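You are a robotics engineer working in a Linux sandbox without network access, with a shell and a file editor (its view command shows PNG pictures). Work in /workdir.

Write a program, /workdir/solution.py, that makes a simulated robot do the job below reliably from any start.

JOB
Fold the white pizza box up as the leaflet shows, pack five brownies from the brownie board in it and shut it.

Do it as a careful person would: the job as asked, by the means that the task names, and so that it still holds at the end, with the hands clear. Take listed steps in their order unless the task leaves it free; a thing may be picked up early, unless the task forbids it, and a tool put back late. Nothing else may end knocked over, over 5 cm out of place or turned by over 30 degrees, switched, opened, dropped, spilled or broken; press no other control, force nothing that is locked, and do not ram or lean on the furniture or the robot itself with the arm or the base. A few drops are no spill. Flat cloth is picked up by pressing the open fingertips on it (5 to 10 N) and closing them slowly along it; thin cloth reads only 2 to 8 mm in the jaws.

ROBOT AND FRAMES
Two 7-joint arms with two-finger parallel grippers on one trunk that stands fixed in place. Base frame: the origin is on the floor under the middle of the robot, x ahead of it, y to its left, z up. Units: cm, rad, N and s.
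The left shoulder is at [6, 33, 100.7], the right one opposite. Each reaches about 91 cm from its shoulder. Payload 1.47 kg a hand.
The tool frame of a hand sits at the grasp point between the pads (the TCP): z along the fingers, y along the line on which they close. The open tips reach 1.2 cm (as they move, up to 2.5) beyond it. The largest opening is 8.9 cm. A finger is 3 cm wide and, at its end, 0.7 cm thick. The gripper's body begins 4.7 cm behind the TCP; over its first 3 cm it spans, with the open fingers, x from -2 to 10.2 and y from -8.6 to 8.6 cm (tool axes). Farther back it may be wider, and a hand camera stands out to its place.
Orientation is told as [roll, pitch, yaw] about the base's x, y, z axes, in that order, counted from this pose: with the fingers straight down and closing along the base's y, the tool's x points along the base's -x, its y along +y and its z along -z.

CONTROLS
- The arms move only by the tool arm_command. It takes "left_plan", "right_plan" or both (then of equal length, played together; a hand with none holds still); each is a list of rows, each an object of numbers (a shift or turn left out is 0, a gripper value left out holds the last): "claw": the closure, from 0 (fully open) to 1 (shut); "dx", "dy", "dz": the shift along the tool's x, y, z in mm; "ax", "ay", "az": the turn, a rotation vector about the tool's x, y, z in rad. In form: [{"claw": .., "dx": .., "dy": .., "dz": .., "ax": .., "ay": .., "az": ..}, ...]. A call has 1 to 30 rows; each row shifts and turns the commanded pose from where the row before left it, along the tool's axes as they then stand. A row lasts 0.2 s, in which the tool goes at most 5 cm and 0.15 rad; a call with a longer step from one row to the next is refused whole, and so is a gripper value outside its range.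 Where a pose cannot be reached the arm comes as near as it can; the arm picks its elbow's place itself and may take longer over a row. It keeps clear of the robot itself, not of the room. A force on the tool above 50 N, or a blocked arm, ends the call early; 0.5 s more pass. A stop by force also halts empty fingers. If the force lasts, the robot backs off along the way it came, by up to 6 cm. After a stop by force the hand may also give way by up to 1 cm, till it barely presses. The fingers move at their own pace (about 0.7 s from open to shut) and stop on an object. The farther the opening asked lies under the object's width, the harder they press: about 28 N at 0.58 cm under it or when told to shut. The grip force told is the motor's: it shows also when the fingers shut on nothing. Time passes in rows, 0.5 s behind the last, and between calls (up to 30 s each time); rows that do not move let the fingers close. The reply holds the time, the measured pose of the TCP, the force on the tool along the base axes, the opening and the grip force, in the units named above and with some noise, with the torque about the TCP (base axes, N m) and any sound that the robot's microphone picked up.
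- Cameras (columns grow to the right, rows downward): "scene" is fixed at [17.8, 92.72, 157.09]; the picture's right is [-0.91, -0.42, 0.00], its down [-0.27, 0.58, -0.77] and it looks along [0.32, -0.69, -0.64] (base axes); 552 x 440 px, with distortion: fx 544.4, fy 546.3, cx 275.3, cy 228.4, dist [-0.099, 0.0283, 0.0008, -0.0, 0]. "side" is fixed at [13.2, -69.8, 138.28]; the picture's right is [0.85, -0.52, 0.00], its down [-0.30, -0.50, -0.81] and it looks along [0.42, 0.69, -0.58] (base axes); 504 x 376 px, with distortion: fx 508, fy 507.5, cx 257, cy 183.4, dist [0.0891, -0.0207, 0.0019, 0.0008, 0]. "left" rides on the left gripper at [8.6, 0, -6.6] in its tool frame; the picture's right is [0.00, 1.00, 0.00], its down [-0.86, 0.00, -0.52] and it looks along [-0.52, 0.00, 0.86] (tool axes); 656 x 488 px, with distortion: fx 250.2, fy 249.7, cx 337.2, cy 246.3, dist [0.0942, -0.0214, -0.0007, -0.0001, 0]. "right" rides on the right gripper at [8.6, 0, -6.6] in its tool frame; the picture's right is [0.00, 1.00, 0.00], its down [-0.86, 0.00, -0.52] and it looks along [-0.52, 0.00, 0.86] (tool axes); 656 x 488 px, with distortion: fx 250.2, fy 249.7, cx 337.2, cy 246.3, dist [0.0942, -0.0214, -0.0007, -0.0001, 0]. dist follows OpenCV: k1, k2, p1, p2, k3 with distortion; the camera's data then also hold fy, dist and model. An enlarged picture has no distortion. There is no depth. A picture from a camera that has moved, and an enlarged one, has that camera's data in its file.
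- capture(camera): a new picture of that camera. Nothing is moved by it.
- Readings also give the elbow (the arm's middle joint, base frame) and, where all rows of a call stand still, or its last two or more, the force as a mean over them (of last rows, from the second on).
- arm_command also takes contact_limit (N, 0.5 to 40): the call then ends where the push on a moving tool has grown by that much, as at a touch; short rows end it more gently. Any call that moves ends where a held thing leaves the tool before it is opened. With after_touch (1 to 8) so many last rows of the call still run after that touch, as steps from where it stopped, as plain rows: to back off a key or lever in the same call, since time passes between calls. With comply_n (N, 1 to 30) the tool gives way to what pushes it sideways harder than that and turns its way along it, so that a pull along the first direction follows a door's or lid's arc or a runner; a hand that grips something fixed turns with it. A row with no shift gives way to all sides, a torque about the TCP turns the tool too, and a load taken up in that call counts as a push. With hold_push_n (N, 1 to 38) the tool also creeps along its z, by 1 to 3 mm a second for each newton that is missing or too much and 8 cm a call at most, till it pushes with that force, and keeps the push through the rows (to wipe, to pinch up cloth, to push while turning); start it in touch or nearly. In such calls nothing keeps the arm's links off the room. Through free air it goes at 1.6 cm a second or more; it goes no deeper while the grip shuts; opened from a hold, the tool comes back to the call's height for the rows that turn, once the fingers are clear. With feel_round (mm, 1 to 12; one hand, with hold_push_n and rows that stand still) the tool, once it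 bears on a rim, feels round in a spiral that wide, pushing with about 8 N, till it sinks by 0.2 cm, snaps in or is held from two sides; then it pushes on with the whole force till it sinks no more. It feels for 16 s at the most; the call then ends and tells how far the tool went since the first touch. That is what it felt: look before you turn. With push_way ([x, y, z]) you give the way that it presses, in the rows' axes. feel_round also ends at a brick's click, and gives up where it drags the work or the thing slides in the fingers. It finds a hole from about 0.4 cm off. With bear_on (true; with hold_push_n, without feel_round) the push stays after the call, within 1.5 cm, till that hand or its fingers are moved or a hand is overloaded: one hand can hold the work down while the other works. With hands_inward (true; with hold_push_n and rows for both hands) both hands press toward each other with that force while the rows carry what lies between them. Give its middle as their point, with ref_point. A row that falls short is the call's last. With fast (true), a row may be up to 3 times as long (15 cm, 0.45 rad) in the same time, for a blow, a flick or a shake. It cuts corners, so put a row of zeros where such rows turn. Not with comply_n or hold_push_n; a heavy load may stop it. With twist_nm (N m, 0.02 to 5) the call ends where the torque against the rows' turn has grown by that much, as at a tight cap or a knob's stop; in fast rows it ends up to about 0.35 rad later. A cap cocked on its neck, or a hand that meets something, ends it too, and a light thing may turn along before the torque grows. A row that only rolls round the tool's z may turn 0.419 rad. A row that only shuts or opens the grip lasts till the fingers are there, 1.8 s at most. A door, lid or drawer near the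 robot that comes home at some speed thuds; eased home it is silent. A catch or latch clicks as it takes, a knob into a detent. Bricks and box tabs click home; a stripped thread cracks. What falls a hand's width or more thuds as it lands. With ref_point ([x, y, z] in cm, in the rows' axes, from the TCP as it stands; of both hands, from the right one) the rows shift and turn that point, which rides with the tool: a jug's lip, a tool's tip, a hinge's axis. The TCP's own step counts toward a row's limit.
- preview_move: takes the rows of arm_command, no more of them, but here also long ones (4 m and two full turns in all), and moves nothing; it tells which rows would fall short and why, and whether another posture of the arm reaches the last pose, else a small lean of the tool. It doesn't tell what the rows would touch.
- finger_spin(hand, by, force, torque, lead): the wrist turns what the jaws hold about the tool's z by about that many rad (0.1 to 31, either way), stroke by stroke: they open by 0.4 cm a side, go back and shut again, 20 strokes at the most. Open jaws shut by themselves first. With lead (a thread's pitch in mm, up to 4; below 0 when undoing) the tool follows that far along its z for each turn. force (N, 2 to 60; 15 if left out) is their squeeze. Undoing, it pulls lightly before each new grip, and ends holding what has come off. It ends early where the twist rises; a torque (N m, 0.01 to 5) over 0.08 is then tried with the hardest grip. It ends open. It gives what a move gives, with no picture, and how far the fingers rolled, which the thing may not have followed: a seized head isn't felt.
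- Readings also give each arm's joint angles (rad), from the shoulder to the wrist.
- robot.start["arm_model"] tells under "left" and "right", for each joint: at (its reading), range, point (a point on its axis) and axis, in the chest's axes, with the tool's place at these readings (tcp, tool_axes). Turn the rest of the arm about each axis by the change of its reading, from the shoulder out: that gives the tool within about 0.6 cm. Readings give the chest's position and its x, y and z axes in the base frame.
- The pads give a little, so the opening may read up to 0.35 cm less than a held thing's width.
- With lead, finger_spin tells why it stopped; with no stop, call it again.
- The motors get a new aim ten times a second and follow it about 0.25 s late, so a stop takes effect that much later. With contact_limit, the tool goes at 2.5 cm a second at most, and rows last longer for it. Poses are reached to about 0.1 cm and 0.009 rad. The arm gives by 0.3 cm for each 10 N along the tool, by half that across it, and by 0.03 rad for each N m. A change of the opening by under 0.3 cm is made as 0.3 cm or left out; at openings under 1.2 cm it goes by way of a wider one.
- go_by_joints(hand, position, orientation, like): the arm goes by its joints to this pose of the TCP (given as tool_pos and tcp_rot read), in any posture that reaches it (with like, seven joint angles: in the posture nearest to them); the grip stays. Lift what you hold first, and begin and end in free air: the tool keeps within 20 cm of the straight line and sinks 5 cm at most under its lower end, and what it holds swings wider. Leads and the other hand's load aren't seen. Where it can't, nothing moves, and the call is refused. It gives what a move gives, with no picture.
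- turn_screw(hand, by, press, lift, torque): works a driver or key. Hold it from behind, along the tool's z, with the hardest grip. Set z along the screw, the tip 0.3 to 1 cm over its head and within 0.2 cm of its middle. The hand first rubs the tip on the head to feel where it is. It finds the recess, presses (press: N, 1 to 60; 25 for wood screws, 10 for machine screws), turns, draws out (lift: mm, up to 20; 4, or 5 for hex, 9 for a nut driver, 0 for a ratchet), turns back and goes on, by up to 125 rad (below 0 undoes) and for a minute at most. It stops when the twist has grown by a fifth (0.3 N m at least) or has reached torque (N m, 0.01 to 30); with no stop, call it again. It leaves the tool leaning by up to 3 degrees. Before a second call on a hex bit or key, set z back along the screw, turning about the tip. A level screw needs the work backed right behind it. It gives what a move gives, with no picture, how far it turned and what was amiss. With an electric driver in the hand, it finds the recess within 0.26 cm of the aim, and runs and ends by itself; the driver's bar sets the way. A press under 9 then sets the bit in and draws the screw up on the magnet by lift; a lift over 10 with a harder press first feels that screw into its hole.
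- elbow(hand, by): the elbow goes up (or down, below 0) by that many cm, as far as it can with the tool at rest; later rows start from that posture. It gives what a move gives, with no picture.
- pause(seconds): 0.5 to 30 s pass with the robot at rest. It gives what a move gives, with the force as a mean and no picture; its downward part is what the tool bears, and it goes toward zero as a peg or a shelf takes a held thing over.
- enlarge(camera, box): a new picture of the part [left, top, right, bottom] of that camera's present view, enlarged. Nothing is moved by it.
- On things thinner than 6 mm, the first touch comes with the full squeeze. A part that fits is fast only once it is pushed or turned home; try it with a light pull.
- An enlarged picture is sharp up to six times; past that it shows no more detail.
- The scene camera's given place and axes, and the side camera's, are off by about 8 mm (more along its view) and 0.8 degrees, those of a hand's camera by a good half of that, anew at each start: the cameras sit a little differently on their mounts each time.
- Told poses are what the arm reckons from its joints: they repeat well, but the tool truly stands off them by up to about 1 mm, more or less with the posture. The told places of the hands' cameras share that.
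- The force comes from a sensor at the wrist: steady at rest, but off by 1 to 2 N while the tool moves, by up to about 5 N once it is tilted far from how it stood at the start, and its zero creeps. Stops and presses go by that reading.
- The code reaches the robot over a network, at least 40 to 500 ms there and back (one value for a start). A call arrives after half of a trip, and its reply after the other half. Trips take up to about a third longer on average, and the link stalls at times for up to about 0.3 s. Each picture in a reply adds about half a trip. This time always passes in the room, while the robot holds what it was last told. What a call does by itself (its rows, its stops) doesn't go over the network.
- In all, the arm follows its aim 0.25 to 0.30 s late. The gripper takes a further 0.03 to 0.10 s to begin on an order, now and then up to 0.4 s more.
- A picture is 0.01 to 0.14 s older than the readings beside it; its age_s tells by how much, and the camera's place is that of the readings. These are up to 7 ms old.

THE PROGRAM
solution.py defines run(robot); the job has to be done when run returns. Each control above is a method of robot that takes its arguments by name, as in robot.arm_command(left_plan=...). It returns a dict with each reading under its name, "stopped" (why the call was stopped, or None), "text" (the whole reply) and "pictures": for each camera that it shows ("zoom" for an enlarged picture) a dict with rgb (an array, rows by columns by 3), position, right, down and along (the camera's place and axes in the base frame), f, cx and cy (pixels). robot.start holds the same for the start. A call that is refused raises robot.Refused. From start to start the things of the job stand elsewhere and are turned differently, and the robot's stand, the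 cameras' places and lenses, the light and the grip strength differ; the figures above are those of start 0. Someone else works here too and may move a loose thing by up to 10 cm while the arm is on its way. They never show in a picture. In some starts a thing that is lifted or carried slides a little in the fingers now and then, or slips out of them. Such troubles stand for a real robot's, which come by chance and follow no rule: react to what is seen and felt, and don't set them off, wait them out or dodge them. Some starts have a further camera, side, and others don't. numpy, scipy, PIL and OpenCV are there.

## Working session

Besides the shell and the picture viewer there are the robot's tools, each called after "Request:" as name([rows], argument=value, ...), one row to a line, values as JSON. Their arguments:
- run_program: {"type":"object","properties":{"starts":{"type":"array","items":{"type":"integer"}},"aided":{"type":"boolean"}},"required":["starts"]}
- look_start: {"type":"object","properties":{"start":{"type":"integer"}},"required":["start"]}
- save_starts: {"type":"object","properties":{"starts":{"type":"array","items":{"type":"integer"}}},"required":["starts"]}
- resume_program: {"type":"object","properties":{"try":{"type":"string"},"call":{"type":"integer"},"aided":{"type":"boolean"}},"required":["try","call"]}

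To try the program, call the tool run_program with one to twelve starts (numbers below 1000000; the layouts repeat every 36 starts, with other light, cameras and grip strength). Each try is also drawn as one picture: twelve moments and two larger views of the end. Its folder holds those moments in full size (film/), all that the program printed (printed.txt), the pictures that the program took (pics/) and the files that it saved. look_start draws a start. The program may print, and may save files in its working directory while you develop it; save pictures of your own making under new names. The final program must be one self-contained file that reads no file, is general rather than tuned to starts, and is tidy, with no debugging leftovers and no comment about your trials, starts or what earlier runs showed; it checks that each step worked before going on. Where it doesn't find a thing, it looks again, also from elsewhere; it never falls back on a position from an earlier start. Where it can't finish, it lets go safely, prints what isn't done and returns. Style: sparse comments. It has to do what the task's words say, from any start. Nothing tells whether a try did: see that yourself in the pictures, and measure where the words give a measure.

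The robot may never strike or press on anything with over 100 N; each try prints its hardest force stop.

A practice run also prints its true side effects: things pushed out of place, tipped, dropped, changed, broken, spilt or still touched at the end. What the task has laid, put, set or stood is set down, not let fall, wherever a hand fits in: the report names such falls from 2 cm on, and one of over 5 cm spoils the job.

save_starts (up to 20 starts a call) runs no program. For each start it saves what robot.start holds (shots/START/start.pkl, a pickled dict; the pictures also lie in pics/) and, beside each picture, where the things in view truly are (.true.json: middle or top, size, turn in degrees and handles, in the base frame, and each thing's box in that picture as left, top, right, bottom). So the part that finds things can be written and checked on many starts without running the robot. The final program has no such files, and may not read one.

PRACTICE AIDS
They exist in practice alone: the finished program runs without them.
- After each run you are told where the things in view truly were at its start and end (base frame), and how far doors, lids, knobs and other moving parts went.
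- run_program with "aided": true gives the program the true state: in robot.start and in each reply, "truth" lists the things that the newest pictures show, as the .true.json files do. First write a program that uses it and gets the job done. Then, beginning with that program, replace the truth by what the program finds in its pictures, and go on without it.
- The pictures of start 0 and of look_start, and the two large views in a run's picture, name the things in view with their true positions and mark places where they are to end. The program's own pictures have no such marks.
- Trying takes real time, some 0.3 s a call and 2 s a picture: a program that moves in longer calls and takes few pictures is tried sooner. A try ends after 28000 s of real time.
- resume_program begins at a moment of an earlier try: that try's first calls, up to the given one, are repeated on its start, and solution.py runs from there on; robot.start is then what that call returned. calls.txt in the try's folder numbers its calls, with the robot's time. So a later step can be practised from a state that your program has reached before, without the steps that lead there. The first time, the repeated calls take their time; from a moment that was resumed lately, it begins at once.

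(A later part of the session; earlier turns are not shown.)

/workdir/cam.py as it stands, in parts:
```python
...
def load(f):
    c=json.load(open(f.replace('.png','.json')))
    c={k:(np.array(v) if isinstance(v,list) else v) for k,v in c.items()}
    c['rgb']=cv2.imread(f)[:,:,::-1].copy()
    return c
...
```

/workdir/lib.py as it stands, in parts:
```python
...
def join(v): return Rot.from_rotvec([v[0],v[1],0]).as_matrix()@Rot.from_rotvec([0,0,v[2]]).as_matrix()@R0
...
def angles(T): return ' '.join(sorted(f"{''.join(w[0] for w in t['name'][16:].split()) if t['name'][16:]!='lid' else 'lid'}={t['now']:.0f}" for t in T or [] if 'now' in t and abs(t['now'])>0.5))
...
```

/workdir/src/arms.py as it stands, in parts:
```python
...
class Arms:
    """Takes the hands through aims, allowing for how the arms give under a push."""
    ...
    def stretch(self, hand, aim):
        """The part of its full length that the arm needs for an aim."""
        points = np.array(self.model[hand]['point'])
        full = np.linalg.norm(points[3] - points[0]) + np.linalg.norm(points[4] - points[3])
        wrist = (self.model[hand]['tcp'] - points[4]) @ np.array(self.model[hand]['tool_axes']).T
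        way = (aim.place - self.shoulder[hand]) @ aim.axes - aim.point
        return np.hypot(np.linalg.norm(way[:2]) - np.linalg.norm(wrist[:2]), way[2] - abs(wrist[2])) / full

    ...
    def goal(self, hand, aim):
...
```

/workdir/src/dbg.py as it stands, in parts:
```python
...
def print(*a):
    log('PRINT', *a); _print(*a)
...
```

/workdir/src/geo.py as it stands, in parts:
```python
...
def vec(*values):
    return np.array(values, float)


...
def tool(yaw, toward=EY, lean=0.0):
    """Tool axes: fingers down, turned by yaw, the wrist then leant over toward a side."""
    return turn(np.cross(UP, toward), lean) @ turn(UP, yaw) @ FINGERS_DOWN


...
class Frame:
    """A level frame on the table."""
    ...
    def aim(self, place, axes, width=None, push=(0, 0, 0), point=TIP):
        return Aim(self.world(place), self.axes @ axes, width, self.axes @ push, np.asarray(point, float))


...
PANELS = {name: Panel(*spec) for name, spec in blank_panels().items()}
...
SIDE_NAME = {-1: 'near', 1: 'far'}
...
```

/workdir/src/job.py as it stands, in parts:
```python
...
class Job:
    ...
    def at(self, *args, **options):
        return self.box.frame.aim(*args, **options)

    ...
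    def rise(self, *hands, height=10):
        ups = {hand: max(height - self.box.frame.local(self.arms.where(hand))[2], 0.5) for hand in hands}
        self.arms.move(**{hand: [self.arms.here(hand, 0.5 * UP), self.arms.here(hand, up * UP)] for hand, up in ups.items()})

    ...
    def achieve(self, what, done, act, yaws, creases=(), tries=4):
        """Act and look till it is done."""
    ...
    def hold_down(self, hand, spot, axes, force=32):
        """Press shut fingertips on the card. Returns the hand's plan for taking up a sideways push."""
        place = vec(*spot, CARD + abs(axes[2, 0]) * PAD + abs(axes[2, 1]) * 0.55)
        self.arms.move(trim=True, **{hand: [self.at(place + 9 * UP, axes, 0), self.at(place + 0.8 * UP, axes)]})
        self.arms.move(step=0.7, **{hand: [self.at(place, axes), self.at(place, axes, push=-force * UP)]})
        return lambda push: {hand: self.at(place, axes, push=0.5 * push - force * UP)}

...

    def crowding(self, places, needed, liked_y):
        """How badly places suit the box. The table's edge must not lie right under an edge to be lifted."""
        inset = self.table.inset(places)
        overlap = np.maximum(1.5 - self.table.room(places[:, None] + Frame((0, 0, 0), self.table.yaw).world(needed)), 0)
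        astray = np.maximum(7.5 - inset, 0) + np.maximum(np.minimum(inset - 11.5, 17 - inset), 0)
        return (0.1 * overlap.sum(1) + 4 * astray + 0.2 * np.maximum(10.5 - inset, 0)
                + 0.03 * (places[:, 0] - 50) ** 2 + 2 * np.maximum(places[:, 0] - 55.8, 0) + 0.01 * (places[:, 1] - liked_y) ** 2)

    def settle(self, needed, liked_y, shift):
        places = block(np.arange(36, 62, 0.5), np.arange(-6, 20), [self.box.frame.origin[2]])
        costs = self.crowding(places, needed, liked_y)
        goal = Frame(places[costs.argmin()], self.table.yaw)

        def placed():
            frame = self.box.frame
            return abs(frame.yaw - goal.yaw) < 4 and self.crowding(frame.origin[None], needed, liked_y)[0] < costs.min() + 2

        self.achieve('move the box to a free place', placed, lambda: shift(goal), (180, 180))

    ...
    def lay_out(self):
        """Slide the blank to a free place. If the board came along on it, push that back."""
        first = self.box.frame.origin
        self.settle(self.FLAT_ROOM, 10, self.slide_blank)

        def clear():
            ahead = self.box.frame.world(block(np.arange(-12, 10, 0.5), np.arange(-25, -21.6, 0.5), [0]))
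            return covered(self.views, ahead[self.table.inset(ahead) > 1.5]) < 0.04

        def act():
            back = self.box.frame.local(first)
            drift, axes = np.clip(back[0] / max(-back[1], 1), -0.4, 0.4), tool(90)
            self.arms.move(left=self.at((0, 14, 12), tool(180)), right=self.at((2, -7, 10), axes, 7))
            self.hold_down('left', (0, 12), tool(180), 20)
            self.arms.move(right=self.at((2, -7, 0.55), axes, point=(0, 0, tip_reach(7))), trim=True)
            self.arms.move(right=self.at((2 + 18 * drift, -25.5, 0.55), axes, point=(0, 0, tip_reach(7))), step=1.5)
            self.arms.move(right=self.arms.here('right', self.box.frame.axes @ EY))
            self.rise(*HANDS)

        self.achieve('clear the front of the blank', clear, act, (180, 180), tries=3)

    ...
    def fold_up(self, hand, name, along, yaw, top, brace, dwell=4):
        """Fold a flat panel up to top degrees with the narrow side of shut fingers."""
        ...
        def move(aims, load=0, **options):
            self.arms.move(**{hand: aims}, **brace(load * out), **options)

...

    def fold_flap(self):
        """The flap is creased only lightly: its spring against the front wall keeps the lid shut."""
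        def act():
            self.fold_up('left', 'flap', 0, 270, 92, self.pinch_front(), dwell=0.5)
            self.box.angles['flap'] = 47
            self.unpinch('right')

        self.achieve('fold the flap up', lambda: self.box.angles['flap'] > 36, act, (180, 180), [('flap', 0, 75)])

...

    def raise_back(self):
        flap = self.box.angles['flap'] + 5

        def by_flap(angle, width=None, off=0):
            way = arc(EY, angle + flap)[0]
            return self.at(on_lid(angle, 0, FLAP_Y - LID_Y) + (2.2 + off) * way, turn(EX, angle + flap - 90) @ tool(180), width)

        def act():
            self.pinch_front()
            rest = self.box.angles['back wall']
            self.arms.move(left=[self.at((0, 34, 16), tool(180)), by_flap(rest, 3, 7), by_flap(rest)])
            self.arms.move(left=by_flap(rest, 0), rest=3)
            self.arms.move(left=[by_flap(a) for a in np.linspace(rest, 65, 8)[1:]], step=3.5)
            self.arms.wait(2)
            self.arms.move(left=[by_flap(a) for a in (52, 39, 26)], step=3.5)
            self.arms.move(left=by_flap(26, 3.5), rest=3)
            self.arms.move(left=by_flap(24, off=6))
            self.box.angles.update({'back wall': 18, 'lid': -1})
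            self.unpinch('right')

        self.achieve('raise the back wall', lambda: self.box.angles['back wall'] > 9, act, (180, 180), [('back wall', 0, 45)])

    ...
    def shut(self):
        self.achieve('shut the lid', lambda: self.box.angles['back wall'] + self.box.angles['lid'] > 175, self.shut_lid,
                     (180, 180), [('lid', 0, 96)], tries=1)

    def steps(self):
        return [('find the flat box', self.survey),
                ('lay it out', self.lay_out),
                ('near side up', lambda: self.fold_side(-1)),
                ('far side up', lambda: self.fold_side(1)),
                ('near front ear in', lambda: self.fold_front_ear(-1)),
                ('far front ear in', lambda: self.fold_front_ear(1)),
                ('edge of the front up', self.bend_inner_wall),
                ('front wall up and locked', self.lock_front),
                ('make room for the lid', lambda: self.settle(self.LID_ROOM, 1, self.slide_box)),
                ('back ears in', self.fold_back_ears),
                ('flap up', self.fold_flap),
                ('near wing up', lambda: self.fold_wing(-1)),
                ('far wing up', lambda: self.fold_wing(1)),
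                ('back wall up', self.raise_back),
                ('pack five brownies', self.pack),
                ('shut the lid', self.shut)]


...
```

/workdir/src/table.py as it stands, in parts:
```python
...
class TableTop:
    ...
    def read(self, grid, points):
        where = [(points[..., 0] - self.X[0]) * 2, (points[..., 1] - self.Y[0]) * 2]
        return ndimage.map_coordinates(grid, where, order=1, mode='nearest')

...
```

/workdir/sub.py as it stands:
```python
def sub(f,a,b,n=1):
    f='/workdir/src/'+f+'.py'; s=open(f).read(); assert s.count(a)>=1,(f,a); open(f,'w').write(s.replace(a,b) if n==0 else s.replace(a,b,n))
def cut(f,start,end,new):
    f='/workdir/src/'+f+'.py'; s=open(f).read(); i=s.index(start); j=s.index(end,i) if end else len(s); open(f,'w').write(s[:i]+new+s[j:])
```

Request:
run_program(starts=[2,7,31], aided=true)

```text
start 2: the program ran to its end; ended at 221 s after 119 calls; force stops 0; side effects: none; picture: runs/060_start2/film.png
truly, at the start (base frame, cm): white pizza box middle [59.1, -8.1, 74.2], turned -6.0 degrees; brownie middle [77.0, -35.7, 76.1], turned 65.0 degrees; white pizza box inside top [59.2, -7.9, 74.3], turned -6.0 degrees; brownie middle [69.7, -31.4, 76.1], turned 62.0 degrees; brownie middle [65.9, -37.7, 76.1], turned 56.0 degrees; brownie middle [60.5, -30.3, 76.2], turned 59.0 degrees; brownie middle [73.2, -42.1, 76.0], turned 57.0 degrees; white pizza box left back ear middle [48.7, 5.1, 74.2], turned to -0.0 degrees (shut 90.0, open 0.0); white pizza box left side middle [47.5, -7.0, 74.2], turned to -0.0 degrees (shut 90.0, open 0.0); white pizza box back wall middle [60.3, 4.1, 74.2], turned to 0.0 degrees (shut 90.0, open 0.0); white pizza box left lid wing middle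 [50.8, 17.1, 74.2], turned to -0.0 degrees (shut 90.0, open 0.0); white pizza box lid middle [61.5, 15.7, 74.2], turned to 0.0 degrees (shut 90.0, open 0.0); white pizza box left front ear middle [46.3, -19.2, 74.2], turned to -0.0 degrees (shut 90.0, open 0.0); white pizza box right back ear middle [72.0, 2.9, 74.2], turned to 0.0 degrees (shut 90.0, open 0.0); white pizza box right side middle [70.8, -9.2, 74.2], turned to 0.0 degrees (shut 90.0, open 0.0); white pizza box front wall middle [58.0, -20.3, 74.2], turned to 0.0 degrees (shut 90.0, open 0.0)
truly, at the end (base frame, cm): white pizza box middle [55.3, 9.7, 74.2], turned -3.0 degrees; brownie middle [77.3, -35.4, 75.9], turned 62.0 degrees; white pizza box inside top [55.3, 9.9, 74.3], turned -3.0 degrees; brownie middle [70.2, -30.9, 75.9], turned 60.0 degrees; brownie middle [66.2, -36.9, 75.9], turned 53.0 degrees; brownie middle [61.1, -29.3, 75.9], turned 57.0 degrees; brownie middle [73.3, -41.6, 75.9], turned 55.0 degrees; white pizza box wall top middle [54.8, 0.4, 79.3], turned to 81.1 degrees (shut 90.0, open 0.0); white pizza box front wall middle [54.8, 0.0, 76.7], turned to 89.5 degrees (shut 90.0, open 0.0); white pizza box inner wall middle [54.9, 0.7, 76.8], turned to 98.0 degrees (shut 90.0, open 0.0); white pizza box right front ear middle [61.1, 0.1, 76.7], turned to 89.6 degrees (shut 90.0, open 0.0); white pizza box right back ear middle [65.1, 21.4, 76.7], turned to -0.7 degrees (shut 90.0, open 0.0); white pizza box left front ear middle [48.6, 0.7, 76.8], turned to 89.6 degrees (shut 90.0, open 0.0); white pizza box back wall middle [55.9, 21.9, 74.2], turned to -0.0 degrees (shut 90.0, open 0.0); white pizza box lid middle [56.5, 33.6, 74.1], turned to 0.0 degrees (shut 90.0,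 open 0.0); white pizza box left back ear middle [46.7, 22.3, 76.7], turned to -0.7 degrees (shut 90.0, open 0.0)
truly, parts that move: white pizza box left back ear turns from 90 (shut) to 0 (open) degrees: -0 at the start, -7.4 to 0.3 on the way, -0.7 at the end; white pizza box left side turns from 90 (shut) to 0 (open) degrees: -0 at the start, -0.8 to 138.2 on the way, 88.8 at the end; white pizza box back wall turns from 90 (shut) to 0 (open) degrees: 0 at the start, -1 to 0.1 on the way, -0 at the end; white pizza box left lid wing turns from 90 (shut) to 0 (open) degrees: -0 at the start, -0 to 0.1 on the way, 0.1 at the end; white pizza box lid turns from 90 (shut) to 0 (open) degrees: 0 at the start, 0 to 0.1 on the way, 0 at the end; white pizza box left front ear turns from 90 (shut) to 0 (open) degrees: -0 at the start, -7.4 to 148 on the way, 89.6 at the end; white pizza box right back ear turns from 90 (shut) to 0 (open) degrees: 0 at the start, -7.1 to 0.1 on the way, -0.7 at the end; white pizza box right side turns from 90 (shut) to 0 (open) degrees: 0 at the start, 0 to 138 on the way, 89.3 at the end

start 7: the program ran to its end; ended at 220 s after 118 calls; force stops 0; side effects: none; picture: runs/060_start7/film.png
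truly, at the start (base frame, cm): white pizza box middle [55.7, 7.2, 74.1], turned -14.0 degrees; brownie middle [54.1, -33.7, 75.9], turned -73.0 degrees; white pizza box inside top [55.7, 7.4, 74.3], turned -14.0 degrees; brownie middle [52.5, -26.5, 75.9], turned -80.0 degrees; brownie middle [62.4, -31.9, 75.9], turned -75.0 degrees; brownie middle [60.9, -24.7, 75.9], turned -82.0 degrees; brownie middle [69.9, -26.5, 75.9], turned -78.0 degrees; white pizza box left side middle [44.3, 10.0, 74.1], turned to 0.0 degrees (shut 90.0, open 0.0); white pizza box left back ear middle [47.2, 21.8, 74.1], turned to 0.0 degrees (shut 90.0, open 0.0); white pizza box left front ear middle [41.4, -1.9, 74.1], turned to -0.0 degrees (shut 90.0, open 0.0); white pizza box back wall middle [58.6, 19.1, 74.1], turned to -0.0 degrees (shut 90.0, open 0.0); white pizza box front wall middle [52.8, -4.7, 74.1], turned to -0.0 degrees (shut 90.0, open 0.0); white pizza box wall top middle [52.1, -7.5, 74.1], turned to -0.0 degrees (shut 90.0, open 0.0); white pizza box inner wall middle [51.5, -10.2, 74.1], turned to 0.0 degrees (shut 90.0, open 0.0); white pizza box right side middle [67.1, 4.4, 74.1], turned to 0.0 degrees (shut 90.0, open 0.0); white pizza box left lid wing middle [51.0, 33.3, 74.1], turned to 0.0 degrees (shut 90.0, open 0.0)
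truly, at the end (base frame, cm): white pizza box middle [50.6, 10.1, 74.2], turned -3.0 degrees; brownie middle [54.1, -33.7, 75.9], turned -73.0 degrees; white pizza box inside top [50.6, 10.3, 74.3], turned -3.0 degrees; brownie middle [52.5, -26.5, 75.9], turned -80.0 degrees; brownie middle [62.4, -31.9, 75.9], turned -75.0 degrees; brownie middle [60.9, -24.7, 75.9], turned -82.0 degrees; brownie middle [69.9, -26.5, 75.9], turned -78.0 degrees; white pizza box wall top middle [50.2, 0.8, 79.3], turned to 80.3 degrees (shut 90.0, open 0.0); white pizza box front wall middle [50.2, 0.4, 76.7], turned to 89.5 degrees (shut 90.0, open 0.0); white pizza box inner wall middle [50.2, 1.1, 76.9], turned to 98.7 degrees (shut 90.0, open 0.0); white pizza box right front ear middle [56.4, 0.5, 76.7], turned to 89.6 degrees (shut 90.0, open 0.0); white pizza box right back ear middle [60.4, 21.9, 76.7], turned to -0.8 degrees (shut 90.0, open 0.0); white pizza box left front ear middle [43.9, 1.0, 76.8], turned to 89.6 degrees (shut 90.0, open 0.0); white pizza box back wall middle [51.1, 22.3, 74.2], turned to -0.0 degrees (shut 90.0, open 0.0); white pizza box lid middle [51.7, 34.0, 74.1], turned to 0.0 degrees (shut 90.0, open 0.0); white pizza box left back ear middle [41.9, 22.7, 76.7], turned to -0.7 degrees (shut 90.0, open 0.0)
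truly, parts that move: white pizza box left side turns from 90 (shut) to 0 (open) degrees: 0 at the start, 0 to 141.4 on the way, 88.8 at the end; white pizza box left back ear turns from 90 (shut) to 0 (open) degrees: 0 at the start, -14.2 to 0 on the way, -0.7 at the end; white pizza box left front ear turns from 90 (shut) to 0 (open) degrees: -0 at the start, -14.3 to 147.1 on the way, 89.6 at the end; white pizza box back wall turns from 90 (shut) to 0 (open) degrees: -0 at the start, -0.6 to -0 on the way, -0 at the end; white pizza box front wall turns from 90 (shut) to 0 (open) degrees: -0 at the start, -0.1 to 90.6 on the way, 89.5 at the end; white pizza box wall top turns from 90 (shut) to 0 (open) degrees: -0 at the start, -0 to 96.9 on the way, 80.3 at the end; white pizza box inner wall turns from 90 (shut) to 0 (open) degrees: 0 at the start, -0.2 to 108.4 on the way, 98.7 at the end; white pizza box right side turns from 90 (shut) to 0 (open) degrees: 0 at the start, 0 to 137.7 on the way, 89.2 at the end

start 31: the program ran to its end; ended at 244 s after 136 calls; force stops 0; side effects: none; picture: runs/060_start31/film.png
truly, at the start (base frame, cm): white pizza box middle [46.2, 9.4, 74.1], turned -25.0 degrees; brownie middle [61.0, -28.1, 75.9], turned -98.0 degrees; white pizza box inside top [46.3, 9.5, 74.3], turned -25.0 degrees; brownie middle [44.7, -21.9, 75.9], turned -101.0 degrees; brownie middle [52.0, -30.5, 75.9], turned -96.0 degrees; brownie middle [43.6, -29.2, 75.9], turned -93.0 degrees; brownie middle [53.1, -23.2, 75.9], turned -102.0 degrees; brownie board middle [52.6, -26.8, 74.5], turned -98.0 degrees; white pizza box front wall middle [41.2, -1.8, 74.1], turned to -0.0 degrees (shut 90.0, open 0.0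); white pizza box left front ear middle [30.5, 3.1, 74.1], turned to -0.0 degrees (shut 90.0, open 0.0); white pizza box left side middle [35.6, 14.2, 74.1], turned to 0.0 degrees (shut 90.0, open 0.0); white pizza box wall top middle [40.0, -4.4, 74.1], turned to -0.0 degrees (shut 90.0, open 0.0); white pizza box inner wall middle [38.8, -7.0, 74.1], turned to 0.0 degrees (shut 90.0, open 0.0); white pizza box right front ear middle [51.8, -6.6, 74.1], turned to -0.0 degrees (shut 90.0, open 0.0); white pizza box right side middle [56.9, 4.5, 74.1], turned to 0.0 degrees (shut 90.0, open 0.0); white pizza box back wall middle [51.3, 20.5, 74.1], turned to -0.0 degrees (shut 90.0, open 0.0)
truly, at the end (base frame, cm): white pizza box middle [49.4, 10.0, 74.2], turned -2.0 degrees; brownie middle [61.0, -28.1, 75.9], turned -98.0 degrees; white pizza box inside top [49.4, 10.1, 74.3], turned -2.0 degrees; brownie middle [44.7, -21.9, 75.9], turned -101.0 degrees; brownie middle [52.0, -30.5, 75.9], turned -96.0 degrees; brownie middle [43.6, -29.2, 75.9], turned -93.0 degrees; brownie middle [53.1, -23.2, 75.9], turned -102.0 degrees; white pizza box wall top middle [49.1, 0.6, 79.3], turned to 80.9 degrees (shut 90.0, open 0.0); white pizza box front wall middle [49.1, 0.3, 76.7], turned to 89.5 degrees (shut 90.0, open 0.0); white pizza box inner wall middle [49.1, 1.0, 76.8], turned to 98.2 degrees (shut 90.0, open 0.0); white pizza box right front ear middle [55.3, 0.4, 76.7], turned to 89.6 degrees (shut 90.0, open 0.0); white pizza box right back ear middle [59.0, 21.8, 76.7], turned to -1.2 degrees (shut 90.0, open 0.0); white pizza box left front ear middle [42.8, 0.8, 76.8], turned to 89.6 degrees (shut 90.0, open 0.0); white pizza box back wall middle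 [49.8, 22.2, 74.2], turned to -0.0 degrees (shut 90.0, open 0.0); white pizza box lid middle [50.2, 33.9, 74.1], turned to 0.0 degrees (shut 90.0, open 0.0); white pizza box left back ear middle [40.5, 22.5, 76.7], turned to -1.5 degrees (shut 90.0, open 0.0)
truly, parts that move: white pizza box front wall turns from 90 (shut) to 0 (open) degrees: -0 at the start, -0.1 to 90.6 on the way, 89.5 at the end; white pizza box left front ear turns from 90 (shut) to 0 (open) degrees: -0 at the start, -15.2 to 147.1 on the way, 89.6 at the end; white pizza box left side turns from 90 (shut) to 0 (open) degrees: 0 at the start, 0 to 141.9 on the way, 88.9 at the end; white pizza box wall top turns from 90 (shut) to 0 (open) degrees: -0 at the start, -0 to 96.7 on the way, 80.9 at the end; white pizza box inner wall turns from 90 (shut) to 0 (open) degrees: 0 at the start, -0.2 to 108.5 on the way, 98.2 at the end; white pizza box right front ear turns from 90 (shut) to 0 (open) degrees: -0 at the start, -2.3 to 149.4 on the way, 89.6 at the end; white pizza box right side turns from 90 (shut) to 0 (open) degrees: 0 at the start, 0 to 135.6 on the way, 89.3 at the end; white pizza box back wall turns from 90 (shut) to 0 (open) degrees: -0 at the start, -0.6 to -0 on the way, -0 at the end
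fold the near side up: the near side slipped off the finger
```

```bash
cd /workdir; ./T 060 7 7 150 | cut -d' ' -f1,3-; ./T 060 31 7 150 | tail -13 | cut -d' ' -f1,3-;  ./T 060 31 2 130 | grep -v LOOK | sed -n '6,11p;20,25p' | cut -d' ' -f1,3-; ./S 060 'COVERED|CHEAT|^== 9|^== 8'
```

```text
== front wall up and locked call 85 robot 165s real 229s
[86] l(9.68 5.47 2.93) F(-0 0 0) w4.00  
[87] l(9.68 5.47 2.94) F(1 -0 0) w0.28 g24.9  
[88] r(-6.81 -22.79 -1.09) F(0 0 -0) w8.88  
[89] r(-7.88 -9.40 4.91) F(0 -2 2) w8.88 fw=76 iw=25 nfe=86 wt=13 
[90] l(9.43 5.75 3.01) F(3 2 0) w0.28 g25.2 r(-5.65 -9.34 4.27) F(-3 -2 2) w8.93 ffe=89 fs=89 fw=85 iw=20 nfe=89 ns=85 wt=10 
[91] r(-5.72 -8.21 4.15) F(-2 -4 2) w8.88 |l F(2 4 0) fw=90 iw=23 wt=14 
[92] r(-5.62 -7.58 3.84) F(-3 -5 6) w8.96 g1.8 |l F(3 4 0) iw=32 nfe=91 wt=28 
[93] r(-5.37 -7.35 3.34) F(-2 -4 5) w8.99 g1.7 |l F(2 4 0) ffe=91 wt=51 
[94] r(-4.92 -5.60 3.34) F(-2 -2 3) w8.96 g1.3 wt=58 
[95] r(-4.68 -5.67 2.73) F(-1 -1 7) w8.96 g1.0 iw=29 ns=88 wt=79 
[96] r(-4.74 -5.79 2.36) F(-1 0 8) w8.96 wt=93 
[97] r(-3.44 -11.48 2.78) F(-2 1 4) w8.93 ffe=89 fw=87 
[98] r(-2.98 -9.46 3.53) F(-2 1 4) w5.04 g0.9  
[99] r(-2.07 -8.50 2.64) F(-2 -1 5) w3.36 g2.7 iw=41 wt=97 
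[100] r(-1.17 -8.32 0.95) F(-1 -0 1) w3.11 g2.5 fw=89 iw=56 stopped in row 3 (right hand): the held thing left the tool; the commanded pose is now
[101] l(9.31 5.57 3.01) F(1 -2 -1) w0.31 g24.6 r(-1.10 -8.51 0.88) F(0 2 2) w3.05 g0.8 iw=58 stopped in row 3 (right hand): the held thing left th
[102] l(9.32 5.72 3.04) F(1 -2 -2) w0.31 g25.2 r(-1.16 -8.51 0.77) F(-1 2 3) w3.05 g1.2 iw=60 
[103] r(-1.06 -8.94 0.80) F(-3 -2 4) w0.95 g28.0 |l F(3 1 -3) iw=108 wt=72 
[104] r(-1.11 -9.26 0.83) F(-3 2 2) w0.95 g27.6  
[105] l(9.47 5.95 3.26) F(0 -0 -0) w3.47  
[106] l(9.55 6.20 10.14) F(1 0 0) w3.47  
[107] l(-6.52 -9.04 7.36) F(0 2 -0) w0.00  
[108] l(-6.60 -9.38 5.72) F(-4 1 11) w0.00  
[109] l(-6.61 -9.41 5.69) F(-4 1 17) w0.00  
[110] l(-6.59 -9.43 5.66) F(-6 1 26) w0.00 iw=105 wt=75 
[111] l(-6.58 -9.44 5.63) F(-6 2 32) w0.00  
[112] l(-6.58 -9.44 5.58) F(-5 1 37) w0.00 iw=100 wt=80  heard: click, click
[113] l(-6.45 -3.10 11.00) F(0 -2 -0) w0.00  
[114] r(-1.04 -9.49 0.81) F(-0 0 0) w3.53  
[115] r(-0.97 -9.65 10.10) F(0 0 0) w3.53  
[116] l(3.20 16.91 16.99) F(1 -2 1) w0.00 r(3.08 -15.09 17.08) F(-0 -0 0) w0.00  
 LOOK True 254/319 0.9s at [50.56 10.14 73.96] -2.5 true ([50.6, 10.1, 74.2], -3.0) ffe=90 fs=90 fw=91 iw=101 nfe=90 ns=89 wt=83
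[123] l(9.35 5.78 3.24) F(0 0 -0) w3.49  
[124] l(9.41 5.96 10.20) F(0 -0 -0) w3.49  
[125] l(-6.51 -9.26 7.38) F(-1 -0 -1) w0.00  
[126] l(-6.69 -9.28 5.41) F(0 1 5) w0.00 wt=74 
[127] l(-6.68 -9.34 5.36) F(-1 1 14) w0.00 iw=106 
[128] l(-6.67 -9.32 5.33) F(-1 2 23) w0.00  
[129] l(-6.68 -9.29 5.30) F(-1 3 29) w0.00 wt=76 
[130] l(-6.64 -9.23 5.19) F(-2 4 35) w0.00 iw=100 wt=81  heard: click, click
[131] l(-6.47 -3.04 11.07) F(1 -0 1) w0.00  
[132] r(-0.65 -9.73 0.72) F(-0 -0 0) w3.53  
[133] r(-0.48 -10.02 9.97) F(-0 -0 -0) w3.53  
[134] l(3.04 16.98 17.08) F(1 0 1) w0.00 r(3.17 -15.27 17.08) F(0 0 0) w0.00  
 LOOK True 247/295 0.8s at [49.41  9.96 74.1 ] -2.0 true ([49.4, 10.0, 74.2], -2.0) ffe=90 fs=90 fw=89 iw=100 nfe=90 ns=88 wt=87!81
[31] l(-16.61 -0.05 -0.16) F(-1 1 6) w0.00 r(4.90 -1.11 0.32) F(-1 0 32) w0.00  
[32] l(-15.72 -0.12 -0.08) F(-19 -0 4) w0.00 r(4.90 -1.11 0.33) F(8 2 27) w0.00  
[33] l(-13.92 -0.07 2.83) F(0 -1 0) w0.00 r(4.97 -1.18 0.30) F(8 1 28) w0.00  
PRINT the near side up: the near side slipped off the finger
[34] l(-13.92 -0.07 2.83) F(-0 -0 0) w0.00 r(4.86 -1.21 0.46) F(-1 1 2) w0.00  
[35] l(-13.88 -0.06 13.98) F(0 -0 -0) w0.00 r(4.83 -1.27 14.06) F(-0 0 -0) w0.00  
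[46] l(-16.67 0.01 0.10) F(-0 1 0) w0.00 r(5.04 -1.04 0.30) F(1 1 30) w0.00 ns=11 
[47] l(-7.47 -0.09 2.76) F(-7 1 10) w0.00 r(5.05 -1.05 0.31) F(2 1 29) w0.00 nbe=-10 nfe=-10 ns=140 
[49] l(-16.40 -0.05 7.86) F(-0 0 -0) w0.00 r(5.05 -1.05 0.30) F(0 1 30) w0.00 nbe=-2 nfe=-2 ns=82 
[50] r(4.98 -1.03 10.00) F(-0 -0 0) w0.00  
[51] l(-2.78 15.93 16.88) F(-0 0 -0) w0.00 r(2.98 -14.96 17.02) F(-0 -0 0) w0.00  
#### runs/060_start2
  COVERED 0.0
== 8 make room for the lid call 119 robot 220s real 313s
#### runs/060_start31
  COVERED 0.0
== 8 make room for the lid call 136 robot 244s real 344s
#### runs/060_start7
  COVERED 0.0
== 8 make room for the lid call 118 robot 220s real 305s
```

```bash
cd /workdir && ./M cheat=1
```

```text
Tue Dec 29 05:17:21 2026
```

Request:
run_program(starts=[13,25], aided=true)

```text
start 13: the program ran to its end; ended at 356 s after 201 calls; force stops 0; side effects: none; picture: runs/061_start13/film.png
truly, at the start (base frame, cm): white pizza box middle [64.8, -1.0, 74.2], turned -3.0 degrees; brownie middle [64.7, -25.4, 76.1], turned 71.0 degrees; white pizza box inside top [64.8, -0.8, 74.3], turned -3.0 degrees; brownie middle [79.5, -34.5, 76.0], turned 69.0 degrees; brownie middle [74.0, -24.7, 76.1], turned 73.0 degrees; brownie middle [71.5, -31.7, 76.0], turned 67.0 degrees; brownie middle [82.0, -27.5, 76.1], turned 76.0 degrees; white pizza box left side middle [53.1, -0.5, 74.2], turned to -0.0 degrees (shut 90.0, open 0.0); white pizza box left back ear middle [53.6, 11.7, 74.2], turned to 0.0 degrees (shut 90.0, open 0.0); white pizza box left front ear middle [52.5, -12.7, 74.2], turned to -0.0 degrees (shut 90.0, open 0.0); white pizza box inner wall middle [63.9, -19.0, 74.1], turned to -0.0 degrees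 (shut 90.0, open 0.0); white pizza box wall top middle [64.1, -16.1, 74.2], turned to -0.0 degrees (shut 90.0, open 0.0); brownie board middle [72.7, -28.2, 74.7], turned 71.0 degrees; white pizza box left lid wing middle [55.2, 23.7, 74.2], turned to 0.0 degrees (shut 90.0, open 0.0); white pizza box back wall middle [65.3, 11.2, 74.2], turned to 0.0 degrees (shut 90.0, open 0.0); white pizza box front wall middle [64.2, -13.2, 74.2], turned to 0.0 degrees (shut 90.0, open 0.0)
truly, at the end (base frame, cm): white pizza box middle [56.8, 9.9, 74.2], turned -2.0 degrees; brownie middle [64.3, -24.4, 75.9], turned 70.0 degrees; white pizza box inside top [56.8, 10.0, 74.3], turned -2.0 degrees; brownie middle [79.0, -33.6, 75.9], turned 68.0 degrees; brownie middle [73.5, -23.9, 75.9], turned 73.0 degrees; brownie middle [71.0, -30.7, 75.9], turned 66.0 degrees; brownie middle [81.5, -26.7, 75.9], turned 75.0 degrees; white pizza box wall top middle [56.5, 0.5, 79.3], turned to 82.3 degrees (shut 90.0, open 0.0); white pizza box front wall middle [56.5, 0.2, 76.7], turned to 89.5 degrees (shut 90.0, open 0.0); white pizza box inner wall middle [56.5, 0.9, 76.8], turned to 96.9 degrees (shut 90.0, open 0.0); white pizza box right front ear middle [62.7, 0.3, 76.7], turned to 89.6 degrees (shut 90.0, open 0.0); white pizza box right back ear middle [63.4, 19.1, 76.7], turned to 88.7 degrees (shut 90.0, open 0.0); white pizza box left front ear middle [50.3, 0.7, 76.8], turned to 89.6 degrees (shut 90.0, open 0.0); white pizza box back wall middle [57.1, 22.1, 74.2], turned to 0.0 degrees (shut 90.0, open 0.0); white pizza box left back ear middle [50.7, 19.4, 76.8], turned to 89.8 degrees (shut 90.0, open 0.0); white pizza box lid middle [57.5, 33.8, 74.2], turned to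 -0.0 degrees (shut 90.0, open 0.0)
truly, parts that move: white pizza box left side turns from 90 (shut) to 0 (open) degrees: -0 at the start, -2.1 to 138 on the way, 88.9 at the end; white pizza box left back ear turns from 90 (shut) to 0 (open) degrees: 0 at the start, -7.1 to 156.3 on the way, 89.8 at the end; white pizza box left front ear turns from 90 (shut) to 0 (open) degrees: -0 at the start, -7.1 to 147.3 on the way, 89.6 at the end; white pizza box inner wall turns from 90 (shut) to 0 (open) degrees: -0 at the start, -0.1 to 108.5 on the way, 96.9 at the end; white pizza box wall top turns from 90 (shut) to 0 (open) degrees: -0 at the start, -0 to 97.2 on the way, 82.3 at the end; white pizza box left lid wing turns from 90 (shut) to 0 (open) degrees: 0 at the start, 0 to 0.1 on the way, 0.1 at the end; white pizza box back wall turns from 90 (shut) to 0 (open) degrees: 0 at the start, -0.3 to 0 on the way, 0 at the end; white pizza box front wall turns from 90 (shut) to 0 (open) degrees: 0 at the start, 0 to 90.6 on the way, 89.5 at the end
Stopped: could not fold the flap up. Not done: flap up, near wing up, far wing up, back wall up, pack five brownies, shut the lid

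start 25: the program ran to its end; ended at 422 s after 194 calls; force stops 0; side effects: none; picture: runs/061_start25/film.png
truly, at the start (base frame, cm): white pizza box middle [61.0, 0.5, 74.2], turned 38.0 degrees; brownie middle [68.0, -24.4, 76.1], turned -81.0 degrees; white pizza box inside top [60.9, 0.6, 74.3], turned 38.0 degrees; brownie middle [69.6, -31.5, 76.0], turned -74.0 degrees; brownie middle [59.7, -26.3, 76.1], turned -79.0 degrees; brownie middle [77.1, -26.0, 76.0], turned -77.0 degrees; brownie middle [61.4, -33.4, 76.0], turned -72.0 degrees; white pizza box left back ear middle [44.3, 3.0, 74.2], turned to 0.0 degrees (shut 90.0, open 0.0); white pizza box back wall middle [53.5, 10.2, 74.2], turned to 0.0 degrees (shut 90.0, open 0.0); white pizza box left lid wing middle [37.7, 13.2, 74.1], turned to 0.0 degrees (shut 90.0, open 0.0); white pizza box lid middle [46.3, 19.4, 74.2], turned to -0.0 degrees (shut 90.0, open 0.0); white pizza box left side middle [51.7, -6.7, 74.1], turned to 0.0 degrees (shut 90.0, open 0.0); white pizza box right back ear middle [62.8, 17.3, 74.2], turned to 0.0 degrees (shut 90.0, open 0.0); white pizza box right lid wing middle [54.6, 26.2, 74.2], turned to 0.0 degrees (shut 90.0, open 0.0); white pizza box lid flap middle [39.5, 28.3, 74.1], turned to 0.0 degrees (shut 90.0, open 0.0); white pizza box right side middle [70.2, 7.6, 74.2], turned to -0.0 degrees (shut 90.0, open 0.0)
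truly, at the end (base frame, cm): white pizza box middle [54.0, 10.0, 74.2], turned 2.0 degrees; brownie middle [67.7, -24.3, 75.9], turned -80.0 degrees; white pizza box inside top [54.0, 10.2, 74.3], turned 2.0 degrees; brownie middle [69.5, -31.4, 75.9], turned -74.0 degrees; brownie middle [59.5, -26.3, 75.9], turned -78.0 degrees; brownie middle [76.9, -25.9, 75.9], turned -76.0 degrees; brownie middle [61.2, -33.4, 75.9], turned -71.0 degrees; white pizza box wall top middle [54.3, 0.6, 79.3], turned to 82.8 degrees (shut 90.0, open 0.0); white pizza box front wall middle [54.3, 0.3, 76.7], turned to 89.5 degrees (shut 90.0, open 0.0); white pizza box inner wall middle [54.3, 1.0, 76.8], turned to 96.3 degrees (shut 90.0, open 0.0); white pizza box right front ear middle [60.5, 0.8, 76.7], turned to 89.6 degrees (shut 90.0, open 0.0); white pizza box right back ear middle [60.0, 19.5, 76.7], turned to 89.9 degrees (shut 90.0, open 0.0); white pizza box left front ear middle [48.0, 0.5, 76.8], turned to 89.6 degrees (shut 90.0, open 0.0); white pizza box back wall middle [53.6, 22.2, 74.2], turned to -0.0 degrees (shut 90.0, open 0.0); white pizza box left back ear middle [47.4, 19.1, 76.8], turned to 90.3 degrees (shut 90.0, open 0.0); white pizza box lid middle [53.2, 33.9, 74.1], turned to 0.0 degrees (shut 90.0, open 0.0)
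truly, parts that move: white pizza box left back ear turns from 90 (shut) to 0 (open) degrees: 0 at the start, -10.5 to 156 on the way, 90.3 at the end; white pizza box back wall turns from 90 (shut) to 0 (open) degrees: 0 at the start, -0.8 to 0 on the way, -0 at the end; white pizza box left lid wing turns from 90 (shut) to 0 (open) degrees: 0 at the start, 0 to 0 on the way, 0 at the end; white pizza box lid turns from 90 (shut) to 0 (open) degrees: -0 at the start, -0 to 5.5 on the way, 0 at the end; white pizza box left side turns from 90 (shut) to 0 (open) degrees: 0 at the start, -2.9 to 139.6 on the way, 89 at the end; white pizza box right back ear turns from 90 (shut) to 0 (open) degrees: 0 at the start, -8.3 to 155.9 on the way, 89.9 at the end; white pizza box right lid wing turns from 90 (shut) to 0 (open) degrees: 0 at the start, 0 to 0.1 on the way, 0.1 at the end; white pizza box lid flap turns from 90 (shut) to 0 (open) degrees: 0 at the start, -0.1 to 0.3 on the way, 0.3 at the end
Stopped: could not fold the flap up. Not done: flap up, near wing up, far wing up, back wall up, pack five brownies, shut the lid
```

```bash
cd /workdir && ./T 061 13 10 150 | head -32 | cut -d' ' -f1,3-; ./T 061 25 10 150 | head -18 | cut -d' ' -f1,3-; ./S 061 'click|CHEAT|COVERED|PRINT' 130
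```

```text
== flap up call 137 robot 251s real 369s
[138] r(-0.01 -9.32 2.43) F(-0 0 0) w3.47  
[139] r(0.03 -9.27 2.51) F(-0 -0 -0) w0.97 g28.0  
[140] l(0.18 39.73 0.73) F(0 -0 0) w0.00 r(0.03 -9.27 2.51) F(0 0 -0) w0.97 g27.5  
[141] l(0.02 39.75 -0.15) F(-2 -0 4) w0.00 r(-0.02 -9.37 2.51) F(-0 0 0) w0.97 g27.7  
[142] l(0.05 38.69 -0.14) F(0 18 2) w0.00 r(-0.01 -9.41 2.52) F(-0 -17 1) w0.97 g27.9  
[143] l(-0.22 38.25 1.90) F(1 23 2) w0.00 r(0.09 -9.76 2.55) F(-1 -21 2) w0.97 g28.4 lid=5 
[144] l(-0.07 39.72 0.16) F(0 0 0) w0.00 r(0.00 -9.30 2.55) F(-0 -0 0) w0.97 g27.6 lid=0 
[145] l(-0.01 34.10 3.30) F(0 1 0) w0.00 r(-0.11 -9.04 2.59) F(-0 0 0) w0.97 g28.1  
[147] l(0.02 39.38 7.98) F(-0 0 -0) w0.00 r(0.00 -9.35 2.52) F(-0 -0 0) w0.97 g28.0  
[148] r(0.01 -9.35 2.52) F(-0 -0 0) w3.45  
[149] r(-0.04 -9.39 9.95) F(0 -0 -0) w3.45  
[150] l(2.92 17.06 16.96) F(-0 0 1) w0.00 r(2.99 -15.03 16.95) F(-0 0 0) w0.00  
 LOOK True 278/332 0.8s at [56.61  9.91 74.05] -1.0 true ([56.7, 9.9, 74.2], -1.0) fbe=90 ffe=90 fs=90 fw=88 iw=99 nbe=90 nfe=90 ns=88 wt=90!82
[153] r(0.01 -9.31 2.45) F(0 -0 0) w3.47  
[154] r(-0.04 -9.32 2.51) F(-0 -0 -0) w0.97 g27.4  
[155] l(-0.07 39.79 0.62) F(-0 0 0) w0.00 r(-0.04 -9.33 2.51) F(-1 0 -0) w0.97 g28.0  
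[156] l(0.02 39.80 -0.15) F(-3 -2 5) w0.00 r(-0.05 -9.33 2.52) F(0 0 0) w0.97 g28.1  
[157] l(0.15 38.65 -0.13) F(-0 17 2) w0.00 r(0.07 -9.43 2.56) F(-0 -17 1) w0.97 g28.1  
[158] l(0.11 38.55 -0.13) F(0 20 2) w0.00 r(0.10 -9.57 2.56) F(-0 -19 2) w0.97 g28.4  
[159] l(-0.19 38.10 1.94) F(0 23 2) w0.00 r(0.22 -9.87 2.58) F(0 -22 2) w0.97 g27.8 lid=5 
[160] l(-0.01 39.56 0.20) F(-0 -1 0) w0.00 r(-0.02 -9.34 2.56) F(0 0 0) w0.97 g27.8 lid=0 
[161] l(0.05 33.96 3.38) F(-1 -1 0) w0.00 r(-0.05 -9.06 2.57) F(0 0 0) w0.97 g28.0  
[163] l(0.04 39.35 8.05) F(0 -1 -1) w0.00 r(0.02 -9.34 2.56) F(0 0 0) w0.97 g27.6  
[164] r(0.02 -9.35 2.56) F(0 0 0) w3.45  
[165] r(0.03 -9.39 9.96) F(0 -0 -0) w3.45  
[166] l(2.93 16.99 17.08) F(-0 -1 0) w0.00 r(3.00 -14.99 17.03) F(0 0 0) w0.00  
 LOOK True 286/347 0.8s at [56.66  9.86 74.05] -1.2 true ([56.7, 9.9, 74.2], -1.0) fbe=90 ffe=90 fs=90 fw=89 iw=99 nbe=90 nfe=90 ns=88 wt=84
[169] r(-0.03 -9.38 2.44) F(-0 -0 0) w3.47  
[170] r(0.06 -9.29 2.57) F(0 0 -0) w0.97 g28.3  
[171] l(0.01 39.77 0.75) F(-0 -0 -0) w0.00 r(0.05 -9.30 2.57) F(0 -0 -0) w0.97 g27.6  
[172] l(0.04 39.79 -0.13) F(-2 -1 4) w0.00 r(-0.01 -9.37 2.52) F(-0 -0 3) w0.97 g28.1  
== flap up call 132 robot 297s real 409s
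[133] r(-0.01 -9.26 2.37) F(1 -0 -0) w3.47  
[134] r(0.04 -9.38 2.50) F(-0 0 0) w0.97 g28.0  
[135] l(0.04 39.64 0.64) F(-0 0 0) w0.00 r(0.03 -9.37 2.50) F(-1 0 0) w0.97 g27.6  
[136] l(0.02 39.73 -0.05) F(-3 -1 7) w0.00 r(-0.03 -9.28 2.51) F(0 0 0) w0.97 g27.5  
[137] l(0.06 38.73 -0.04) F(0 17 0) w0.00 r(-0.04 -9.43 2.59) F(-0 -17 1) w0.97 g27.6  
[138] l(-0.15 38.38 2.07) F(1 22 2) w0.00 r(0.06 -9.71 2.57) F(-0 -21 2) w0.97 g27.6 lid=5 
[139] l(0.00 39.79 0.26) F(0 -0 -0) w0.00 r(0.02 -9.30 2.60) F(0 -0 -0) w0.97 g28.3 lid=0 
[140] l(0.01 34.24 3.35) F(0 0 -0) w0.00 r(-0.09 -9.01 2.59) F(0 -0 -0) w0.97 g28.0  
[142] l(0.05 39.53 7.95) F(0 -0 0) w0.00 r(-0.02 -9.33 2.53) F(0 -1 -0) w0.97 g28.3  
[143] r(-0.02 -9.34 2.53) F(0 -1 -0) w3.43  
[144] r(-0.09 -9.32 10.05) F(-0 -0 -0) w3.43  
[145] l(2.95 16.97 17.04) F(0 0 -0) w0.00 r(3.00 -14.96 17.04) F(0 -0 -1) w0.00  
 LOOK True 288/356 0.7s at [54.01 10.12 74.  ] 1.1 true ([54.0, 10.1, 74.2], 1.0) fbe=90 ffe=90 fs=90 fw=90 iw=97 nbe=90 nfe=90 ns=89 wt=83
[148] r(-0.04 -9.27 2.48) F(0 -0 -0) w3.47  
[149] r(0.00 -9.35 2.54) F(0 0 -0) w0.97 g28.0  
[150] l(0.04 39.81 0.76) F(-0 -0 0) w0.00 r(0.00 -9.35 2.53) F(0 0 -0) w0.97 g28.2  
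[151] l(-0.01 39.76 -0.06) F(-2 0 6) w0.00 r(-0.01 -9.35 2.54) F(-0 -0 0) w0.97 g28.0  
#### runs/061_start13
  COVERED 0.0
[116] 209 l(-6.57 -9.25 5.39) F(-2 3 26) w0.00 iw=100 wt=80  heard: click, click
PRINT Stopped: could not fold the flap up. Not done: flap up, near wing up, far wing up, back wall up, pack five brownies, shut th
#### runs/061_start25
  COVERED 0.0
[111] 247 l(-6.65 -9.48 5.59) F(-4 -0 29) w0.00 |r F(5 -1 0) iw=99 wt=81  heard: click, click
PRINT Stopped: could not fold the flap up. Not done: flap up, near wing up, far wing up, back wall up, pack five brownies, shut th
```

```bash
cd /workdir && cat > load.py <<'E'
import pickle,numpy as np
src=''.join(open(f'/workdir/src/{x}.py').read() for x in ('geo','eyes','table','cake','arms','job'))
exec(src)
class FakeRobot: start=pickle.load(open('/workdir/shots/24/start.pkl','rb'))
def unpickle(path):
    out=[]; f=open(path,'rb')
    while True:
        try: out.append(pickle.load(f))
        except EOFError: return out
E
python3 - <<'E'
from load import *
A=Arms(FakeRobot)
print('L far limit',A.stretch('left',Frame((58.3,7.8,74)).aim((16.3,3.2,4.4),tool(0))))
for xc in (50,54,56.8):
  print(xc,[ (yc,round(A.stretch('right',Frame((xc,yc,74)).aim((3,22,1),tool(180,vec(-.3,-1,0),34))),3), round(A.stretch('right',Frame((xc,yc,74)).aim((5,3.8,6),tool(180))),3)) for yc in (1,4,7,10)])
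E
grep -h -o "true (\[[^]]*\], [-0-9.]*)" runs/06*/log.txt | tail -1; python3 - <<'E'
import json,glob
for s in range(0,36,1):
    T=[t for f in glob.glob(f'/workdir/shots/{s}/**/*.true.json',recursive=True) for t in (lambda j: j if isinstance(j,list) else j.get('things',j))(json.load(open(f)))]
    if s==0: print(set(t['name'] for t in T))
E
```

```text
L far limit 0.9958571478372952
50 [(1, np.float64(0.821), np.float64(0.843)), (4, np.float64(0.854), np.float64(0.871)), (7, np.float64(0.888), np.float64(0.901)), (10, np.float64(0.924), np.float64(0.932))]
54 [(1, np.float64(0.865), np.float64(0.892)), (4, np.float64(0.896), np.float64(0.919)), (7, np.float64(0.929), np.float64(0.948)), (10, np.float64(0.963), np.float64(0.978))]
56.8 [(1, np.float64(0.896), np.float64(0.927)), (4, np.float64(0.927), np.float64(0.953)), (7, np.float64(0.959), np.float64(0.981)), (10, np.float64(0.992), np.float64(1.01))]
true ([54.0, 10.0, 74.2], 2.0)
{'white pizza box back wall', 'white pizza box front wall', 'white pizza box', 'white pizza box left side', 'white pizza box wall top', 'brownie board', 'white pizza box right side', 'white pizza box lid', 'white pizza box right back ear', 'white pizza box inside', 'white pizza box left back ear', 'brownie'}
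```

```bash
cd /workdir && python3 - <<'E'
from sub import *
cut('job',"    def fold_flap(self):","    def raise_back(self):",'''    def fold_on_lid(self, name, along, yaw, top, dwell):
        axes, out = tool(180, vec(-0.3, -1, 0), 34), PANELS[name].out
        self.arms.move(left=self.at((13 * out[0], 30, 14), tool(yaw)), right=self.at((-3 * out[0], 14, 12), axes))
        self.fold_up('left', name, along, yaw, top, self.hold_down('right', (-3 * out[0], 22), axes), dwell)
        self.rise('right')
        self.arms.move(left=self.at((8 * out[0], 30, 15), tool(yaw)), right=self.at((0, 0, 15), tool(180)))

    def fold_flap(self):
        """The flap is creased only lightly: its spring against the front wall keeps the lid shut."""
        self.achieve('fold the flap up', lambda: self.box.angles['flap'] > 36,
                     lambda: self.fold_on_lid('flap', 0, 270, 92, 0.5), (180, 180), [('flap', 0, 75)])

    def fold_wing(self, side):
        name = f'{SIDE_NAME[side]} wing'
        self.achieve(f'fold the {name} up', lambda: self.box.angles[name] > 87,
                     lambda: self.fold_on_lid(name, 25.5, 0, 162, 5), (20, 180), [(name, 0, 111)])

''')
sub('job',"""    def settle(self, needed, liked_y, shift):""","""    def settle(self, needed, liked_y, farthest, shift):""")
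sub('job',"def crowding(self, places, needed, liked_y):","def crowding(self, places, needed, liked_y, farthest):")
sub('job',"self.crowding(places, needed, liked_y)","self.crowding(places, needed, liked_y, farthest)")
sub('job',"""            return abs(frame.yaw - goal.yaw) < 4 and self.crowding(frame.origin[None], needed, liked_y)[0] < costs.min() + 2""",
"""            cost = self.crowding(frame.origin[None], needed, liked_y, farthest)[0]
            return abs(frame.yaw - goal.yaw) < 4 and cost < costs.min() + 2""")
cut('job',"        return (0.1 * overlap.sum(1)","    def settle(","""        reach = np.linalg.norm((places - self.arms.shoulder['right'])[:, :2], axis=1)
        strain = np.maximum(places[:, 0] - 55.8, 0) + np.maximum(reach - farthest, 0)
        return (0.1 * overlap.sum(1) + 4 * astray + 2 * strain + 0.2 * np.maximum(10.5 - inset, 0)
                + 0.03 * (places[:, 0] - 50) ** 2 + 0.01 * (places[:, 1] - liked_y) ** 2)

""")
sub('job',"self.FLAT_ROOM, 10, self","self.FLAT_ROOM, 10, 68, self")
sub('job',"self.LID_ROOM, 1, self","self.LID_ROOM, 1, 62, self")
E
./M cheat=1 && python3 mock.py | tail -3; ./M cheat=1 from=061_start13:8
```

```text
Tue Dec 29 05:28:18 2026
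  1 PRINT The box is folded, holds five brownies and is shut.
  1 == end call 277 robot 450s real 11s
The box is folded, holds five brownies and is shut.
resume 061_start13 call 122
Tue Dec 29 05:28:29 2026
```

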